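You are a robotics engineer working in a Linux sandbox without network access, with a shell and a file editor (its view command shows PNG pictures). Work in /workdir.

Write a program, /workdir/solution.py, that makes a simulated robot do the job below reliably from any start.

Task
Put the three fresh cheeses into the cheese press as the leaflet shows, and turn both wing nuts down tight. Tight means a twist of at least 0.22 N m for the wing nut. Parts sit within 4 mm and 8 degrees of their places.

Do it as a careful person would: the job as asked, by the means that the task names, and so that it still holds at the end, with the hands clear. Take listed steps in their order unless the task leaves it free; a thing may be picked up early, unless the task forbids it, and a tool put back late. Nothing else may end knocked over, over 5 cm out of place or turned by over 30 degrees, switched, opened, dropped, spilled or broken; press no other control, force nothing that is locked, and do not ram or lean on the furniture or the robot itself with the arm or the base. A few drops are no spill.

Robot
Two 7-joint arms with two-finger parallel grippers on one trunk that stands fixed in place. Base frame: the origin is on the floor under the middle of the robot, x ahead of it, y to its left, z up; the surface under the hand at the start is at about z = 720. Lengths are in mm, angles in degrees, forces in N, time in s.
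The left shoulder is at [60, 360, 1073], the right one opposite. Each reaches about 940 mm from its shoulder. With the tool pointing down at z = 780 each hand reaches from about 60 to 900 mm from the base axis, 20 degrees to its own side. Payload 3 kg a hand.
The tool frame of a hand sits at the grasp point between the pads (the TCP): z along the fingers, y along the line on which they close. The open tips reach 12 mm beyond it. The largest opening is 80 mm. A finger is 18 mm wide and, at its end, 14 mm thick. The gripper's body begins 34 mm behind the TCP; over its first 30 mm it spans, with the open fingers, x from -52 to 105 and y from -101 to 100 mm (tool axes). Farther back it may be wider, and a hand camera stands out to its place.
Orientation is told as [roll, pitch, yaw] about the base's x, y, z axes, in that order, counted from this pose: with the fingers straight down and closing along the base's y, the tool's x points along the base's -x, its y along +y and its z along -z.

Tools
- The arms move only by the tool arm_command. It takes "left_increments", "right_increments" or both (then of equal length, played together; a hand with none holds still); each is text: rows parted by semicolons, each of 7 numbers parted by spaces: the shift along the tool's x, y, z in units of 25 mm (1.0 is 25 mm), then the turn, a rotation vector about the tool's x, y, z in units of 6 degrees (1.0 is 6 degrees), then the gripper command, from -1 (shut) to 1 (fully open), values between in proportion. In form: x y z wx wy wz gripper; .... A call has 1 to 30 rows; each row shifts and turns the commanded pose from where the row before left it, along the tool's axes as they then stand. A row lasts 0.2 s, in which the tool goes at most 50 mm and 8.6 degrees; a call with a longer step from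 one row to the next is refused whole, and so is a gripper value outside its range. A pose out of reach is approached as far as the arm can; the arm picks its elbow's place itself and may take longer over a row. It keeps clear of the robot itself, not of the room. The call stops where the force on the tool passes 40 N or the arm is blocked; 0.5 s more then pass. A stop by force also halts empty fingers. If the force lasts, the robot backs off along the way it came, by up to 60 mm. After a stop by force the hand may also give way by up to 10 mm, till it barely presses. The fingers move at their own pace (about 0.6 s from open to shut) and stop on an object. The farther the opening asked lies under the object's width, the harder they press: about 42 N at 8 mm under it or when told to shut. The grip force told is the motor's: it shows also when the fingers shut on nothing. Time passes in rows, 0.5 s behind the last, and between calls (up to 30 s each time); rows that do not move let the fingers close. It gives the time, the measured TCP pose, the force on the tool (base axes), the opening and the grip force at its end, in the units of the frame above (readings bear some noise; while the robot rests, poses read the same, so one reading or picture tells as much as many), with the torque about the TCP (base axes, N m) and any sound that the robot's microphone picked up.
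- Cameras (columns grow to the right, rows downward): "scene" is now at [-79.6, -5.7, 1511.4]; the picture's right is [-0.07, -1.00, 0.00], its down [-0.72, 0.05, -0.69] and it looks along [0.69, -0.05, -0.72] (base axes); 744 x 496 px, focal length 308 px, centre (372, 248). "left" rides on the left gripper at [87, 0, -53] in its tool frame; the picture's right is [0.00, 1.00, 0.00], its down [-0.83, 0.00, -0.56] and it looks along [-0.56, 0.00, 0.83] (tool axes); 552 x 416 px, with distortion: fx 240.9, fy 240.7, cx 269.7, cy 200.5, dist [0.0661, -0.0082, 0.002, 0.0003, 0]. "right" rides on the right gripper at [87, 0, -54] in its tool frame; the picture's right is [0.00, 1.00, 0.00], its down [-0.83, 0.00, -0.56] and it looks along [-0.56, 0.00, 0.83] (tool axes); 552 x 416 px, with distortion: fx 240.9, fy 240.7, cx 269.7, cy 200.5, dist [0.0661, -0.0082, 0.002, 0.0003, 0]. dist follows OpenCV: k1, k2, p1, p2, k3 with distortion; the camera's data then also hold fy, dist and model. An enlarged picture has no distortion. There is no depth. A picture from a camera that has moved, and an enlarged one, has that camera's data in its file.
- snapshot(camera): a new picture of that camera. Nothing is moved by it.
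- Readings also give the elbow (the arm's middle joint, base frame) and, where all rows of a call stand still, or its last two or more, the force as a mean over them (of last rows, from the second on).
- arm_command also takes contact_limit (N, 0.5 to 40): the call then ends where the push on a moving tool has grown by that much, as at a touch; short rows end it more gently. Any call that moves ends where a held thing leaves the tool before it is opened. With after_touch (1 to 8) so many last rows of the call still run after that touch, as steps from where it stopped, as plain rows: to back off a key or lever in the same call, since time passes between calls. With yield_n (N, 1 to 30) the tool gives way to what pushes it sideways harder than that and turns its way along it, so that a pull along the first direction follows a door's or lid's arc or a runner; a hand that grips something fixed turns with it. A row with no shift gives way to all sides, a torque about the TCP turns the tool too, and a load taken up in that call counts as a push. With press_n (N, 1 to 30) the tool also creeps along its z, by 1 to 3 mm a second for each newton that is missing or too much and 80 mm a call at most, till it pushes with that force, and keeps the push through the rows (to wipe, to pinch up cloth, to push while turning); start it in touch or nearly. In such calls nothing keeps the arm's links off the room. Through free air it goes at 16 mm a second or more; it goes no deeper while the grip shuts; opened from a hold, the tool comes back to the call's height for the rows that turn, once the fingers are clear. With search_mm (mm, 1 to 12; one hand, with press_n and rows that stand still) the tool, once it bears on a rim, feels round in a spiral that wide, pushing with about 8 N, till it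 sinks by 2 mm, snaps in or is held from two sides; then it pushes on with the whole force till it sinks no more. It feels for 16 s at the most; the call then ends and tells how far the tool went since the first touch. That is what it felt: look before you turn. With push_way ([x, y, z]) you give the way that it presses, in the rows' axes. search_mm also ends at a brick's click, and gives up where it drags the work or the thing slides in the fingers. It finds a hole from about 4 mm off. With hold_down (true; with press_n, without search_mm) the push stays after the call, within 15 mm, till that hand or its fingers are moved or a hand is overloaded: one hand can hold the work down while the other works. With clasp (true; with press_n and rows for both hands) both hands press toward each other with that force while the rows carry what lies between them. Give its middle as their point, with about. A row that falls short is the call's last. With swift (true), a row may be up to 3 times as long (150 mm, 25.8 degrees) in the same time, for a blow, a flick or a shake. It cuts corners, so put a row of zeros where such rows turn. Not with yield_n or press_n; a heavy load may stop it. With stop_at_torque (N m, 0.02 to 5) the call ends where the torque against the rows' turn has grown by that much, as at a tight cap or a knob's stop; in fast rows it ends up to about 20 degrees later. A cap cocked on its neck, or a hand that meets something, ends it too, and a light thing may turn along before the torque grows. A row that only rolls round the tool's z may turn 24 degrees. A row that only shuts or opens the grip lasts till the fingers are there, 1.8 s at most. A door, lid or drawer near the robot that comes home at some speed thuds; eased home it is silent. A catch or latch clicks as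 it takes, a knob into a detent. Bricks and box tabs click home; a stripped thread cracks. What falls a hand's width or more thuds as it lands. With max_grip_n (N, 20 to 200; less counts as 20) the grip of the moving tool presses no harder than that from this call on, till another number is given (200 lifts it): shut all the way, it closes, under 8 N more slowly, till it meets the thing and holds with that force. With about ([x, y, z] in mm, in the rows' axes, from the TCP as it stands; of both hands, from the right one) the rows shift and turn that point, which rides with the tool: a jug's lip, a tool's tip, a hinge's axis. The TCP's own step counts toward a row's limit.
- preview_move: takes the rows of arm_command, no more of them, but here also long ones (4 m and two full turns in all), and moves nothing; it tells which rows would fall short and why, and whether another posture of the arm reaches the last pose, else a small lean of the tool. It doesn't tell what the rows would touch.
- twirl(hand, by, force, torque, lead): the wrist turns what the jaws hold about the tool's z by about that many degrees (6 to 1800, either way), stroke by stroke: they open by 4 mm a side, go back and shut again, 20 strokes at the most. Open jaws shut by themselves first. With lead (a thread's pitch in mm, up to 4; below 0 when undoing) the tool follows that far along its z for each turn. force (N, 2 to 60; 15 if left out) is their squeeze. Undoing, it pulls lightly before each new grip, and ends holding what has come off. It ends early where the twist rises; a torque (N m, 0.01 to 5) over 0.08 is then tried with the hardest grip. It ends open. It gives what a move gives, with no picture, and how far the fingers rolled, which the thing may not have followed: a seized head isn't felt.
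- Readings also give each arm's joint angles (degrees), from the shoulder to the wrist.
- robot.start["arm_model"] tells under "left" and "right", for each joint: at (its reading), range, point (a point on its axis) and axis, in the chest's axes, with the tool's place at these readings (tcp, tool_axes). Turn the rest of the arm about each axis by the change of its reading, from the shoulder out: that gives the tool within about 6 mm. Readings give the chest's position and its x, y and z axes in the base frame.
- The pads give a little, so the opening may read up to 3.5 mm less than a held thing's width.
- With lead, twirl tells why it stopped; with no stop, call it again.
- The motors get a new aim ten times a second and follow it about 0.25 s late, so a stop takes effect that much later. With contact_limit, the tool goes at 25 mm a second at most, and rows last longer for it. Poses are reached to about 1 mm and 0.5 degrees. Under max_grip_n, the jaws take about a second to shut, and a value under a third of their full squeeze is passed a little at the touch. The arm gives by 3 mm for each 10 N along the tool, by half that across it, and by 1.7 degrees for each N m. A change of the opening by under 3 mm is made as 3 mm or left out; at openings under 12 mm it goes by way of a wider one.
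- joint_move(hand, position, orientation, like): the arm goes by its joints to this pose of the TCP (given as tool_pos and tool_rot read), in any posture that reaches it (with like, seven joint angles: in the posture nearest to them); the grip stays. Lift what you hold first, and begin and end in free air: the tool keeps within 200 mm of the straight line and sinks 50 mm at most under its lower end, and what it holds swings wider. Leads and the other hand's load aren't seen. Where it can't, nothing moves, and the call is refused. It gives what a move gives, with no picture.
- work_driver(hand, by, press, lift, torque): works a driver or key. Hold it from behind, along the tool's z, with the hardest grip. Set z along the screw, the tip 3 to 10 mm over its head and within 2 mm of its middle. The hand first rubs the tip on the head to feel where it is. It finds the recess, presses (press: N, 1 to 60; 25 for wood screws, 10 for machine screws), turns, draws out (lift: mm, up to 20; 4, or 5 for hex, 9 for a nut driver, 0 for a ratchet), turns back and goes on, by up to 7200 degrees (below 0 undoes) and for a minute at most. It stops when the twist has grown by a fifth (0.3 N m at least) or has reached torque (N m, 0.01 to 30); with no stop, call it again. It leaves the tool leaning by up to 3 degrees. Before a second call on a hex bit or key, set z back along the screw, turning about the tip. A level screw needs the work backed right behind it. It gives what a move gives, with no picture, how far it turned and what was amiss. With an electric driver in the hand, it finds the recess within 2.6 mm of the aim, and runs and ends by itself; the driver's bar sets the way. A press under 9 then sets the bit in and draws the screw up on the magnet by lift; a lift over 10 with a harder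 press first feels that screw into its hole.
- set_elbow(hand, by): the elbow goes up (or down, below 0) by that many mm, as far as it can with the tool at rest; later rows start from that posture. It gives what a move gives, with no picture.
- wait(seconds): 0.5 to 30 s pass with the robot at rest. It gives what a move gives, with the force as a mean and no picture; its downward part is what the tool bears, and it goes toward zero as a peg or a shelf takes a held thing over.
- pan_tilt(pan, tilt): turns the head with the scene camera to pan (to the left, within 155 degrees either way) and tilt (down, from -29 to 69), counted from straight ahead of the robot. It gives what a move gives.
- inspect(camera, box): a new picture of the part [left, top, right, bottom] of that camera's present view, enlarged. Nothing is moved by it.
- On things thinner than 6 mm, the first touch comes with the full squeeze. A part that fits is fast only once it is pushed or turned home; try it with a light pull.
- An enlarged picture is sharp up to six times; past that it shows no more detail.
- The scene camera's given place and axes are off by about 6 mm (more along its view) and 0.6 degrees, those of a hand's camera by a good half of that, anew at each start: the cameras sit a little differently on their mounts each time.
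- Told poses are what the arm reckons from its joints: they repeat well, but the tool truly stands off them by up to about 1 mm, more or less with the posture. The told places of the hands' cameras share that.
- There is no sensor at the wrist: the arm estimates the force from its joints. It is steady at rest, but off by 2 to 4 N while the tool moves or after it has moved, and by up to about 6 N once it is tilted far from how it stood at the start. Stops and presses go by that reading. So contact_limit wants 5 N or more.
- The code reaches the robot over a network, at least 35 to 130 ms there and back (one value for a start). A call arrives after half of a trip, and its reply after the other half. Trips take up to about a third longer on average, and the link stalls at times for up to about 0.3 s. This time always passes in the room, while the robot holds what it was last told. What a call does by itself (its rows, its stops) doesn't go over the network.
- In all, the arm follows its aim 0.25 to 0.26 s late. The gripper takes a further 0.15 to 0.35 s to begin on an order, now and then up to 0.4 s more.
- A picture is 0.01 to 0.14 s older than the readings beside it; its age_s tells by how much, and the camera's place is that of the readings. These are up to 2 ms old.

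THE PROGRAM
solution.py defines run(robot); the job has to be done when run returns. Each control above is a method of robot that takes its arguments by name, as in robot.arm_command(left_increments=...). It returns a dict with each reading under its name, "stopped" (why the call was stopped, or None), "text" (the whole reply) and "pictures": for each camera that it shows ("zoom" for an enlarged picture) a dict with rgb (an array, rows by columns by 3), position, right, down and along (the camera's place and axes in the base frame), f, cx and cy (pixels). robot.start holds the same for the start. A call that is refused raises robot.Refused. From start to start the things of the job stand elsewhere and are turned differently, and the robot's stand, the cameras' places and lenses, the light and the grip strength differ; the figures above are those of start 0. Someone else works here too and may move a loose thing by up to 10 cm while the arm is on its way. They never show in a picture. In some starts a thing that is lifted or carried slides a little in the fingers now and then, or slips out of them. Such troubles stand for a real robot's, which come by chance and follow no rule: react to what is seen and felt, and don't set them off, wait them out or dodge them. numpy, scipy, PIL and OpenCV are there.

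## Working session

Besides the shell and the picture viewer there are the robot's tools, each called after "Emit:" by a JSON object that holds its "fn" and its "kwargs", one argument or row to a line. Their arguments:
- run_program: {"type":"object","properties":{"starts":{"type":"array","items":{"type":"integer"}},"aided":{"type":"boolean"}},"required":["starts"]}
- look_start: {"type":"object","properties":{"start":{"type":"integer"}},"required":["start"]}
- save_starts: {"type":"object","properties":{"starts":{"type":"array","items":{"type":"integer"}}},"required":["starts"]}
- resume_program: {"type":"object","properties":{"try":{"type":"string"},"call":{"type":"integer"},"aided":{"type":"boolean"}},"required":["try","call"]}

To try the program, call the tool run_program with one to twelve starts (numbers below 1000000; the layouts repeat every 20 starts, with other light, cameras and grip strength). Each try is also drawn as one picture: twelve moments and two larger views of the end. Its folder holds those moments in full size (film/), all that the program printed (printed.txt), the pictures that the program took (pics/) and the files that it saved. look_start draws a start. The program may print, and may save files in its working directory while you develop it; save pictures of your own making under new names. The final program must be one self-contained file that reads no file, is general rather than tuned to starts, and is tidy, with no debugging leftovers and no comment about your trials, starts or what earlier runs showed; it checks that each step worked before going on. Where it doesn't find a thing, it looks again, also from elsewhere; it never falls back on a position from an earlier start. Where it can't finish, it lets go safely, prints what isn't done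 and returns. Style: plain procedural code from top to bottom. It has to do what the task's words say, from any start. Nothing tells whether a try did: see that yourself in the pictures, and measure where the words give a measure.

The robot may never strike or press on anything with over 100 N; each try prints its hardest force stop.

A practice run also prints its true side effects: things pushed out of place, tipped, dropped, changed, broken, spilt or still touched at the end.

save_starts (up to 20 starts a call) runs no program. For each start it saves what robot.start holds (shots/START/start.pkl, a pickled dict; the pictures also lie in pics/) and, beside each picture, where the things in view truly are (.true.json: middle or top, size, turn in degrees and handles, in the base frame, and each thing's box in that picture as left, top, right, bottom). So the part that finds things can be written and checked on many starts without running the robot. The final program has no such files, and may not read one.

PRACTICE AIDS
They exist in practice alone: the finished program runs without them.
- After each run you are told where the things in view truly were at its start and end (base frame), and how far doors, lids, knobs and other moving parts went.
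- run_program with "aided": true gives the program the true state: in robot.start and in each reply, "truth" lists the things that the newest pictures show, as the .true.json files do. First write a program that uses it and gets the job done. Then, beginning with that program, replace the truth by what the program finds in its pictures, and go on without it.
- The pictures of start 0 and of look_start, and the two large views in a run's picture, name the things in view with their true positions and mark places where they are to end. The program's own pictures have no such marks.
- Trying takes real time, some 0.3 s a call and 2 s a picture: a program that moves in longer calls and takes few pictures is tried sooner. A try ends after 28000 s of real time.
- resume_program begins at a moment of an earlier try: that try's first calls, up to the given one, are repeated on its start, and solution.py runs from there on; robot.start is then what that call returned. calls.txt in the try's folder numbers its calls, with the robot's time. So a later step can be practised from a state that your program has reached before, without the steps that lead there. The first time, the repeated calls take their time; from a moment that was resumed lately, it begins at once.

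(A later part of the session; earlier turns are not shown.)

```bash
cd /workdir/dev; export OMP_NUM_THREADS=1; time python3 u7.py real | cut -c1-220
```

```text
007 b[ -65. -433.   18.] tilt  90 roll  18 yawz   92 | r w40 sw36 g1.6 o5.8 t55 >33 FINAL r w17 sw 0 g3.0 o7.1 6s
007 b[-124. -288.    9.] tilt  90 roll  18 yawz   91 | r w11 sw18 g5.9 o1.5 t90 >90 | r w40 sw23 g0.8 o5.9 t67 >33 FINAL r w17 sw 0 g3.0 o7.1 10s
101 b[  83. -395.   19.] tilt  90 roll  18 yawz  -12 | r w40 sw 0 g0.6 o5.9 t90 >33 FINAL r w17 sw 0 g3.0 o7.1 4s
101 b[ 124. -263.    9.] tilt  90 roll  18 yawz   -7 | r w40 sw25 g0.7 o6.2 t115 >90 | r w40 sw23 g0.8 o5.9 t67 >33 FINAL r w17 sw 0 g3.0 o7.1 9s
102 b[  94. -395.   19.] tilt  90 roll -18 yawz  148 | r w40 sw23 g0.8 o5.9 t67 >33 FINAL r w17 sw 0 g3.0 o7.1 3s
102 b[  94. -323.   19.] tilt  90 roll  18 yawz   73 | r w40 sw12 g1.1 o5.9 t78 >33 FINAL r w17 sw 0 g3.0 o7.1 4s
103 b[ 127. -395.    9.] tilt  90 roll -18 yawz  169 | r w40 sw23 g2.7 o5.6 t67 >33 FINAL r w17 sw 0 g3.0 o7.1 2s
103 b[  97. -209.   19.] tilt  90 roll -18 yawz   35 | r w11 sw 8 g10.6 o1.1 t90 >90 | r w40 sw23 g0.8 o5.9 t67 >33 FINAL r w17 sw 0 g3.0 o7.1 10s
104 b[  13. -273.   19.] tilt  90 roll -18 yawz  -74 | r w40 sw23 g0.7 o5.6 t67 >33 FINAL r w17 sw 0 g3.0 o7.1 4s
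104 b[-134. -413.    9.] tilt  90 roll -18 yawz    5 | r w40 sw35 g0.7 o6.1 t55 >33 FINAL r w17 sw 0 g3.0 o7.1 3s
105 b[ -18. -363.   21.] tilt  90 roll  18 yawz  -21 | r w40 sw25 g0.4 o6.0 t67 >33 FINAL r w17 sw 0 g3.0 o7.1 4s
105 b[ 122. -312.   18.] tilt  90 roll  18 yawz   99 | r w40 sw35 g0.5 o5.8 t55 >33 FINAL r w17 sw 0 g3.0 o7.1 4s
106 b[  70. -443.    9.] tilt  90 roll  18 yawz -115 | r w40 sw 0 g0.6 o5.9 t90 >33 FINAL r w17 sw 0 g3.0 o7.1 2s
106 b[-120. -314.    9.] tilt  90 roll  18 yawz   31 | r w11 sw 8 g0.6 o1.1 t90 >90 | l w40 sw23 g0.8 o5.9 t67 >33 FINAL r w17 sw 0 g3.0 o7.1 9s
107 b[   6. -218.   18.] tilt 122 roll   0 yawz   -5 | r w40 sw 7 g2.4 o6.3 t115 >90 | r w40 sw23 g0.8 o5.9 t67 >33 FINAL r w17 sw 0 g3.0 o7.1 11s
107 b[  -1. -429.   20.] tilt  90 roll  18 yawz   64 | r w40 sw35 g0.6 o5.6 t55 >33 FINAL r w17 sw 0 g3.0 o7.1 4s
108 b[ -33. -357.   21.] tilt  90 roll -18 yawz   26 | r w11 sw18 g8.6 o1.5 t90 >90 | r w40 sw23 g0.8 o5.9 t67 >33 FINAL r w17 sw 0 g3.0 o7.1 11s
108 b[ -24. -283.   21.] tilt  90 roll  18 yawz -138 | r w40 sw25 g0.4 o6.0 t67 >33 FINAL r w17 sw 0 g3.0 o7.1 4s
109 b[ 106. -360.   19.] tilt  90 roll -18 yawz  140 | r w40 sw25 g3.4 o5.8 t67 >33 FINAL r w17 sw 0 g3.0 o7.1 3s
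109 b[  53. -412.   19.] tilt  90 roll -18 yawz   88 | r w40 sw35 g0.7 o6.1 t55 >33 FINAL r w17 sw 0 g3.0 o7.1 4s
110 b[ -78. -445.    9.] tilt  90 roll -18 yawz -138 | r w11 sw 8 g0.6 o1.1 t90 >90 | r w40 sw23 g0.8 o5.9 t67 >33 FINAL r w17 sw 0 g3.0 o7.1 9s
110 b[  89. -196.   19.] tilt  90 roll  18 yawz -130 | r w11 sw12 g6.3 o1.2 t78 >90 | r w40 sw23 g0.8 o5.9 t67 >33 FINAL r w17 sw 0 g3.0 o7.1 8s
111 b[   0. -419.   20.] tilt  90 roll -18 yawz -128 | r w40 sw23 g0.6 o5.7 t67 >33 FINAL r w17 sw 0 g3.0 o7.1 4s
111 b[ 124. -227.    9.] tilt  90 roll -18 yawz  114 | r w11 sw10 g4.3 o0.2 t98 >90 | l w40 sw23 g0.8 o5.9 t67 >33 FINAL r w17 sw 0 g3.0 o7.1 9s
112 b[  -2. -304.   19.] tilt  90 roll -18 yawz  125 | r w40 sw23 g0.7 o5.6 t67 >33 FINAL r w17 sw 0 g3.0 o7.1 3s
112 b[-108. -442.    9.] tilt  90 roll -18 yawz  113 | r w11 sw 4 g2.0 o0.9 t90 >90 | l w40 sw23 g0.8 o5.9 t67 >33 FINAL r w17 sw 0 g3.0 o7.1 10s
113 b[-134. -300.    9.] tilt  90 roll  18 yawz   98 | r w11 sw18 g8.6 o1.5 t90 >90 | r w40 sw23 g0.8 o5.9 t67 >33 FINAL r w17 sw 0 g3.0 o7.1 12s
113 b[  90. -408.   19.] tilt  90 roll  18 yawz   72 | r w11 sw18 g8.6 o1.5 t90 >90 | r w40 sw23 g0.8 o5.9 t67 >33 FINAL r w17 sw 0 g3.0 o7.1 11s
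114 b[  75. -315.   19.] tilt  90 roll -18 yawz  -54 | r w40 sw 0 g0.6 o5.9 t90 >33 FINAL r w17 sw 0 g3.0 o7.1 3s
114 b[-109. -337.   22.] tilt   6 roll -41 yawz   79 FINAL r w17 sw 6 g0.6 o7.1 0s
115 b[   3. -380.   19.] tilt  90 roll -18 yawz  144 | r w40 sw23 g0.7 o5.6 t67 >33 FINAL r w17 sw 0 g3.0 o7.1 3s
115 b[ 105. -209.   19.] tilt  90 roll  18 yawz -142 | r w11 sw 8 g9.0 o0.6 t82 >90 | l w40 sw23 g0.8 o5.9 t67 >33 FINAL r w17 sw 0 g3.0 o7.1 8s
116 b[ 121. -312.   18.] tilt  90 roll  18 yawz  167 | r w40 sw23 g0.5 o5.7 t67 >33 FINAL r w17 sw 0 g3.0 o7.1 3s
116 b[ -40. -454.    9.] tilt  90 roll -18 yawz   81 | r w40 sw35 g0.7 o6.1 t55 >33 FINAL r w17 sw 0 g3.0 o7.1 4s
117 b[-126. -292.   18.] tilt  90 roll -18 yawz  110 | r w40 sw55 g0.4 o6.2 t35 >12 FINAL r w17 sw 0 g3.0 o7.1 4s
117 b[ -39. -343.   21.] tilt  90 roll -18 yawz -164 | r w40 sw23 g0.8 o5.9 t67 >33 FINAL r w17 sw 0 g3.0 o7.1 5s
118 b[ -29. -450.    9.] tilt  90 roll -18 yawz  105 | r w40 sw12 g1.1 o5.9 t78 >33 FINAL r w17 sw 0 g3.0 o7.1 3s
118 b[ 121. -352.   18.] tilt  90 roll -18 yawz  -87 | r w11 sw18 g7.9 o1.5 t90 >90 | r w40 sw23 g0.8 o5.9 t67 >33 FINAL r w17 sw 0 g3.0 o7.1 10s
119 b[ -67. -216.   21.] tilt  90 roll -18 yawz  155 | r w40 sw23 g0.8 o5.9 t67 >33 FINAL r w17 sw 0 g3.0 o7.1 4s
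119 b[   3. -212.   19.] tilt  90 roll  18 yawz -163 | r w40 sw23 g0.8 o5.6 t67 >33 FINAL r w17 sw 0 g3.0 o7.1 4s
real	2m0.931s
user	3m47.823s
sys	0m0.261s
```

```bash
cd /workdir; ls runs | awk -F_ '{print $1}' | uniq -c | tail -12; for f in $(grep -l TIPS runs/*/notes.txt); do echo $f; grep -E "TIPS|HELD|PRINT|STOP" $f | grep -v "as much" | cut -c1-150 | awk '/TIPS/{printf "\n%s",$0; next} /HELD/{printf " | H %s %s %s %s", $3,$4,$5,$6; next} {printf " | %s", substr($0,8,40)}' | sed 's/  */ /g' | tail -52; done
```

```text
      1 040
      1 041
      1 042
     12 043
      9 044
      1 045
      1 046
      1 047
      1 048
      1 049
      1 050
     12 051
runs/046_start74/notes.txt

 894.5 TIPS 67 0.4 g 1.3 F 1.4 ex 0.0 ey 1.8 w 39.6 22.0 | H [ 0. 0. -1.]
 913.8 TIPS 78 0.4 g 1.9 F -1.1 ex -1.4 ey 1.8 w 39.6 22.5 | H [ 0. 0. -2.]
 933.6 TIPS 90 0.4 g 1.0 F -0.1 ex -0.8 ey -0.3 w 39.4 21.7 | H [ 0. -0. 0.]
 947.6 TIPS 67 1.2 g 1.8 F 0.6 ex 1.3 ey -0.4 w 0.0 17.3 | STOP arm_command stopped in row 1 (rig
 979.4 TIPS 78 1.2 g 7.3 F 12.8 ex 0.2 ey -1.9 w 27.9 22.1 | STOP arm_command stopped in row 1 (rig
1036.8 TIPS 90 1.2 g 9.1 F 16.7 ex 1.0 ey 0.2 w 27.0 21.9 | STOP arm_command stopped in row 1 (rig
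1092.6 TIPS 67 2.0 g 7.9 F 15.1 ex -0.7 ey 1.2 w 27.0 22.1 | STOP arm_command stopped in row 1 (rig
1147.6 TIPS 78 2.0 g 8.2 F 25.4 ex -0.8 ey -0.2 w 27.4 21.7 | STOP arm_command stopped in row 1 (rig
1203.1 TIPS 90 2.0 g 9.0 F 13.0 ex -1.5 ey -0.4 w 27.4 21.7 | STOP arm_command stopped in row 1 (rig
1257.6 TIPS 67 0.4 g 8.5 F 31.5 ex -1.2 ey -1.0 w 30.4 21.7 | STOP arm_command stopped in row 1 (rig
1312.3 TIPS 78 0.4 g 7.7 F 13.7 ex 1.0 ey -0.9 w 26.9 21.8 | STOP arm_command stopped in row 1 (rig
1366.5 TIPS 90 0.4 g 8.5 F 29.1 ex -0.1 ey 1.9 w 24.1 21.9
1448.7 TIPS 67 1.2 g 2.4 F -0.4 ex 1.8 ey 0.9 w 0.0 15.0runs/047_start74/notes.txt

 891.3 TIPS 67 0.3 g 1.1 F 0.4 ex -1.0 ey -0.8 w 39.4 21.7 | H [ 1. -0. 1.]
 905.0 TIPS 78 0.3 g 0.6 F 1.1 ex 1.3 ey -1.6 w 39.4 22.4 | H [-0. 0. 0.] [[2.0,
 921.6 TIPS 90 0.3 g 1.1 F -0.2 ex 0.4 ey 0.9 w 39.6 21.6 | H [ 2. 0. -1.]
 937.9 TIPS 67 1.0 g 2.1 F 2.1 ex -1.2 ey -1.8 w 39.6 22.3 | H [ 0. -1. 0.]
 954.4 TIPS 78 1.0 g 2.2 F 1.1 ex -0.9 ey 0.6 w 39.8 22.1 | H [ 1. 0. -1.]
 968.5 TIPS 90 1.0 g 2.0 F 0.1 ex 0.2 ey -1.4 w 39.4 22.4 | H [ 0. -0. 1.]
 983.9 TIPS 67 1.7 g 2.4 F -0.3 ex -0.3 ey 0.7 w 39.6 21.5 | H [ 0. 0. -1.] | STOP arm_command stopped in row 3 (rig
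1000.3 TIPS 78 1.7 g 3.5 F 2.1 ex -0.3 ey 0.5 w 22.8 21.5
1101.0 TIPS 67 0.3 g 1.5 F 2.4 ex -0.4 ey -1.3 w 39.8 22.2 | H [-0. 1. 1.] [[0.9,
1117.4 TIPS 78 0.3 g 0.7 F 1.8 ex -0.6 ey 0.0 w 39.4 21.9 | H [ 1. 0. -1.]
1133.8 TIPS 90 0.3 g 1.5 F 1.9 ex 1.6 ey 1.1 w 39.3 21.7 | H [-0. 0. 0.] [[-1.6,
1150.5 TIPS 67 1.0 g 2.5 F 1.6 ex -0.7 ey 1.7 w 16.2 22.0 | STOP arm_command stopped in row 1 (rig
1196.2 TIPS 78 1.0 g 2.1 F -2.1 ex -0.1 ey 0.8 w 0.0 17.1runs/048_start74/notes.txt
 | STOP arm_command stopped in row 8 (rig
 893.1 TIPS 67 0 True g1 1.0 F1 0.7 g 1.0 F 0.7 ex -1.7 ey -1.1 w 39.6 21.7 | H [1. 0. 1.] [[6.7,
 911.2 TIPS 78 0 False g1 0.6 F1 4.5 g 0.6 F 4.5 ex 1.2 ey 0.3 w 39.6 22.0 | H [ 1. -0. -2.]
 985.0 TIPS 67 0.6 True g1 1.1 F1 2.2 g 1.1 F 2.3 ex -0.1 ey -1.4 w 39.8 22.3 | H [-1. -1. 1.] [[0.3,
1004.2 TIPS 78 0.6 False g1 0.7 F1 4.1 g 0.7 F 4.2 ex 0.9 ey -1.5 w 39.8 21.7 | H [-1. 0. 1.] [[-2.3,
1077.8 TIPS 67 0 True g1 1.1 F1 1.2 g 1.1 F 1.2 ex -0.3 ey 0.3 w 39.4 22.8 | H [-0. 2. -1.] [[5.3,
1096.7 TIPS 78 0 True g1 0.6 F1 -0.2 g 0.6 F -0.2 ex 1.0 ey 1.8 w 39.4 22.3 | H [-1. 0. -2.] [[2.0,
1168.0 TIPS 67 -0.6 True g1 1.1 F1 2.7 g 1.1 F 4.8 ex 0.8 ey -0.8 w 39.8 21.5 | H [-2. -0. 2.] [[-1.2,
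1187.0 TIPS 78 -0.6 True g1 0.5 F1 1.2 g 0.5 F 3.4 ex -2.0 ey 1.9 w 39.4 22.2 | H [ 1. -0. -2.]
1260.6 TIPS 67 0 True g1 1.1 F1 0.9 g 1.1 F 0.9 ex 1.6 ey 0.3 w 16.2 21.8
1376.8 TIPS 67 0.6 True g1 1.1 F1 2.3 g 1.1 F 1.7 ex -1.9 ey 0.8 w 39.4 22.1 | H [ 1. -0. -0.]
1396.5 TIPS 78 0.6 True g1 0.7 F1 0.3 g 0.6 F 0.3 ex -0.5 ey -1.6 w 39.8 21.9 | H [-2. -0. 1.] [[0.2,
1466.8 TIPS 67 0 True g1 1.2 F1 1.7 g 1.2 F 1.7 ex -1.2 ey 0.5 w 39.4 21.7 | H [1. 0. 1.] [[0.6,
1485.3 TIPS 78 0 False g1 0.6 F1 4.9 g 0.6 F 4.9 ex -0.8 ey 1.0 w 39.8 21.3 | H [-2. 0. 1.] [[1.3,
1565.3 TIPS 67 -0.6 False g1 0.9 F1 2.8 g 0.9 F 5.9 ex 1.3 ey 0.6 w 39.4 22.2 | H [ 0. 2. -0.]
1585.5 TIPS 78 -0.6 False g1 0.6 F1 6.4 g 0.6 F 8.4 ex 0.7 ey 1.3 w 40.1 21.8 | H [ 4. -0. -1.]
1657.1 TIPS 67 0 True g1 1.0 F1 1.2 g 1.0 F 1.2 ex 1.5 ey -1.6 w 39.6 21.6 | H [-1. 0. 1.] [[-1.4,
1675.5 TIPS 78 0 True g1 0.8 F1 0.5 g 0.8 F 0.5 ex 1.4 ey -0.4 w 39.8 21.9 | H [-1. 0. 1.] [[-1.5, | STOP arm_command stopped in row 2 (rig
1750.5 TIPS 67 0.6 True g1 1.1 F1 1.8 g 1.1 F 2.0 ex 0.8 ey -0.8 w 0.0 17.3
1884.1 TIPS 67 0 True g1 1.3 F1 0.4 g 1.3 F 0.4 ex 0.5 ey -1.2 w 39.6 22.1 | H [-1. -1. 1.] [[0.1,
1902.7 TIPS 78 0 True g1 0.5 F1 3.2 g 0.5 F 3.2 ex -1.3 ey 1.0 w 39.3 21.5 | H [ 1. -0. -1.] | STOP arm_command stopped in row 1 (rig
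1975.3 TIPS 67 -0.6 True g1 0.9 F1 3.1 g 0.9 F 5.1 ex 1.7 ey -1.2 w 41.0 0.5
2026.3 TIPS 78 -0.6 True g1 0.7 F1 1.8 g 0.7 F 3.7 ex 1.4 ey -1.3 w 39.3 22.1 | H [-0. 2. 1.] [[1.0,
2095.4 TIPS 67 0 True g1 1.2 F1 0.0 g 1.2 F 0.0 ex 0.4 ey 1.9 w 39.4 21.9 | H [-1. -0. -1.] [[-2.0,
2113.6 TIPS 78 0 False g1 0.7 F1 3.9 g 0.7 F 3.9 ex 1.1 ey 1.2 w 39.3 21.2 | H [ 1. 2. -0.]
2188.9 TIPS 67 0.6 True g1 1.1 F1 1.6 g 1.1 F 1.6 ex -1.7 ey -1.2 w 39.4 21.8 | H [1. 1. 0.] [[7.3,
2208.2 TIPS 78 0.6 False g1 0.5 F1 3.3 g 0.5 F 4.1 ex -1.1 ey 1.4 w 39.8 22.0 | H [ 2. 0. -1.]
2281.5 TIPS 67 0 True g1 1.2 F1 1.8 g 1.2 F 1.8 ex -0.0 ey 1.4 w 39.4 21.5 | H [-0. -0. -0.] [[-0.6,
2298.8 TIPS 78 0 False g1 0.6 F1 3.6 g 0.6 F 3.6 ex 1.9 ey 0.8 w 39.4 21.8 | H [-1. 0. -1.] [[-2.9,
2373.6 TIPS 67 -0.6 True g1 1.0 F1 2.6 g 1.1 F 4.2 ex 0.8 ey -1.8 w 26.5 21.6 | STOP arm_command stopped in row 1 (rig
2400.8 TIPS 78 -0.6 False g1 0.5 F1 6.1 g 0.5 F 5.8 ex 0.7 ey -0.5 w 43.5 0.2 | H [ 0. -0. 0.]
```

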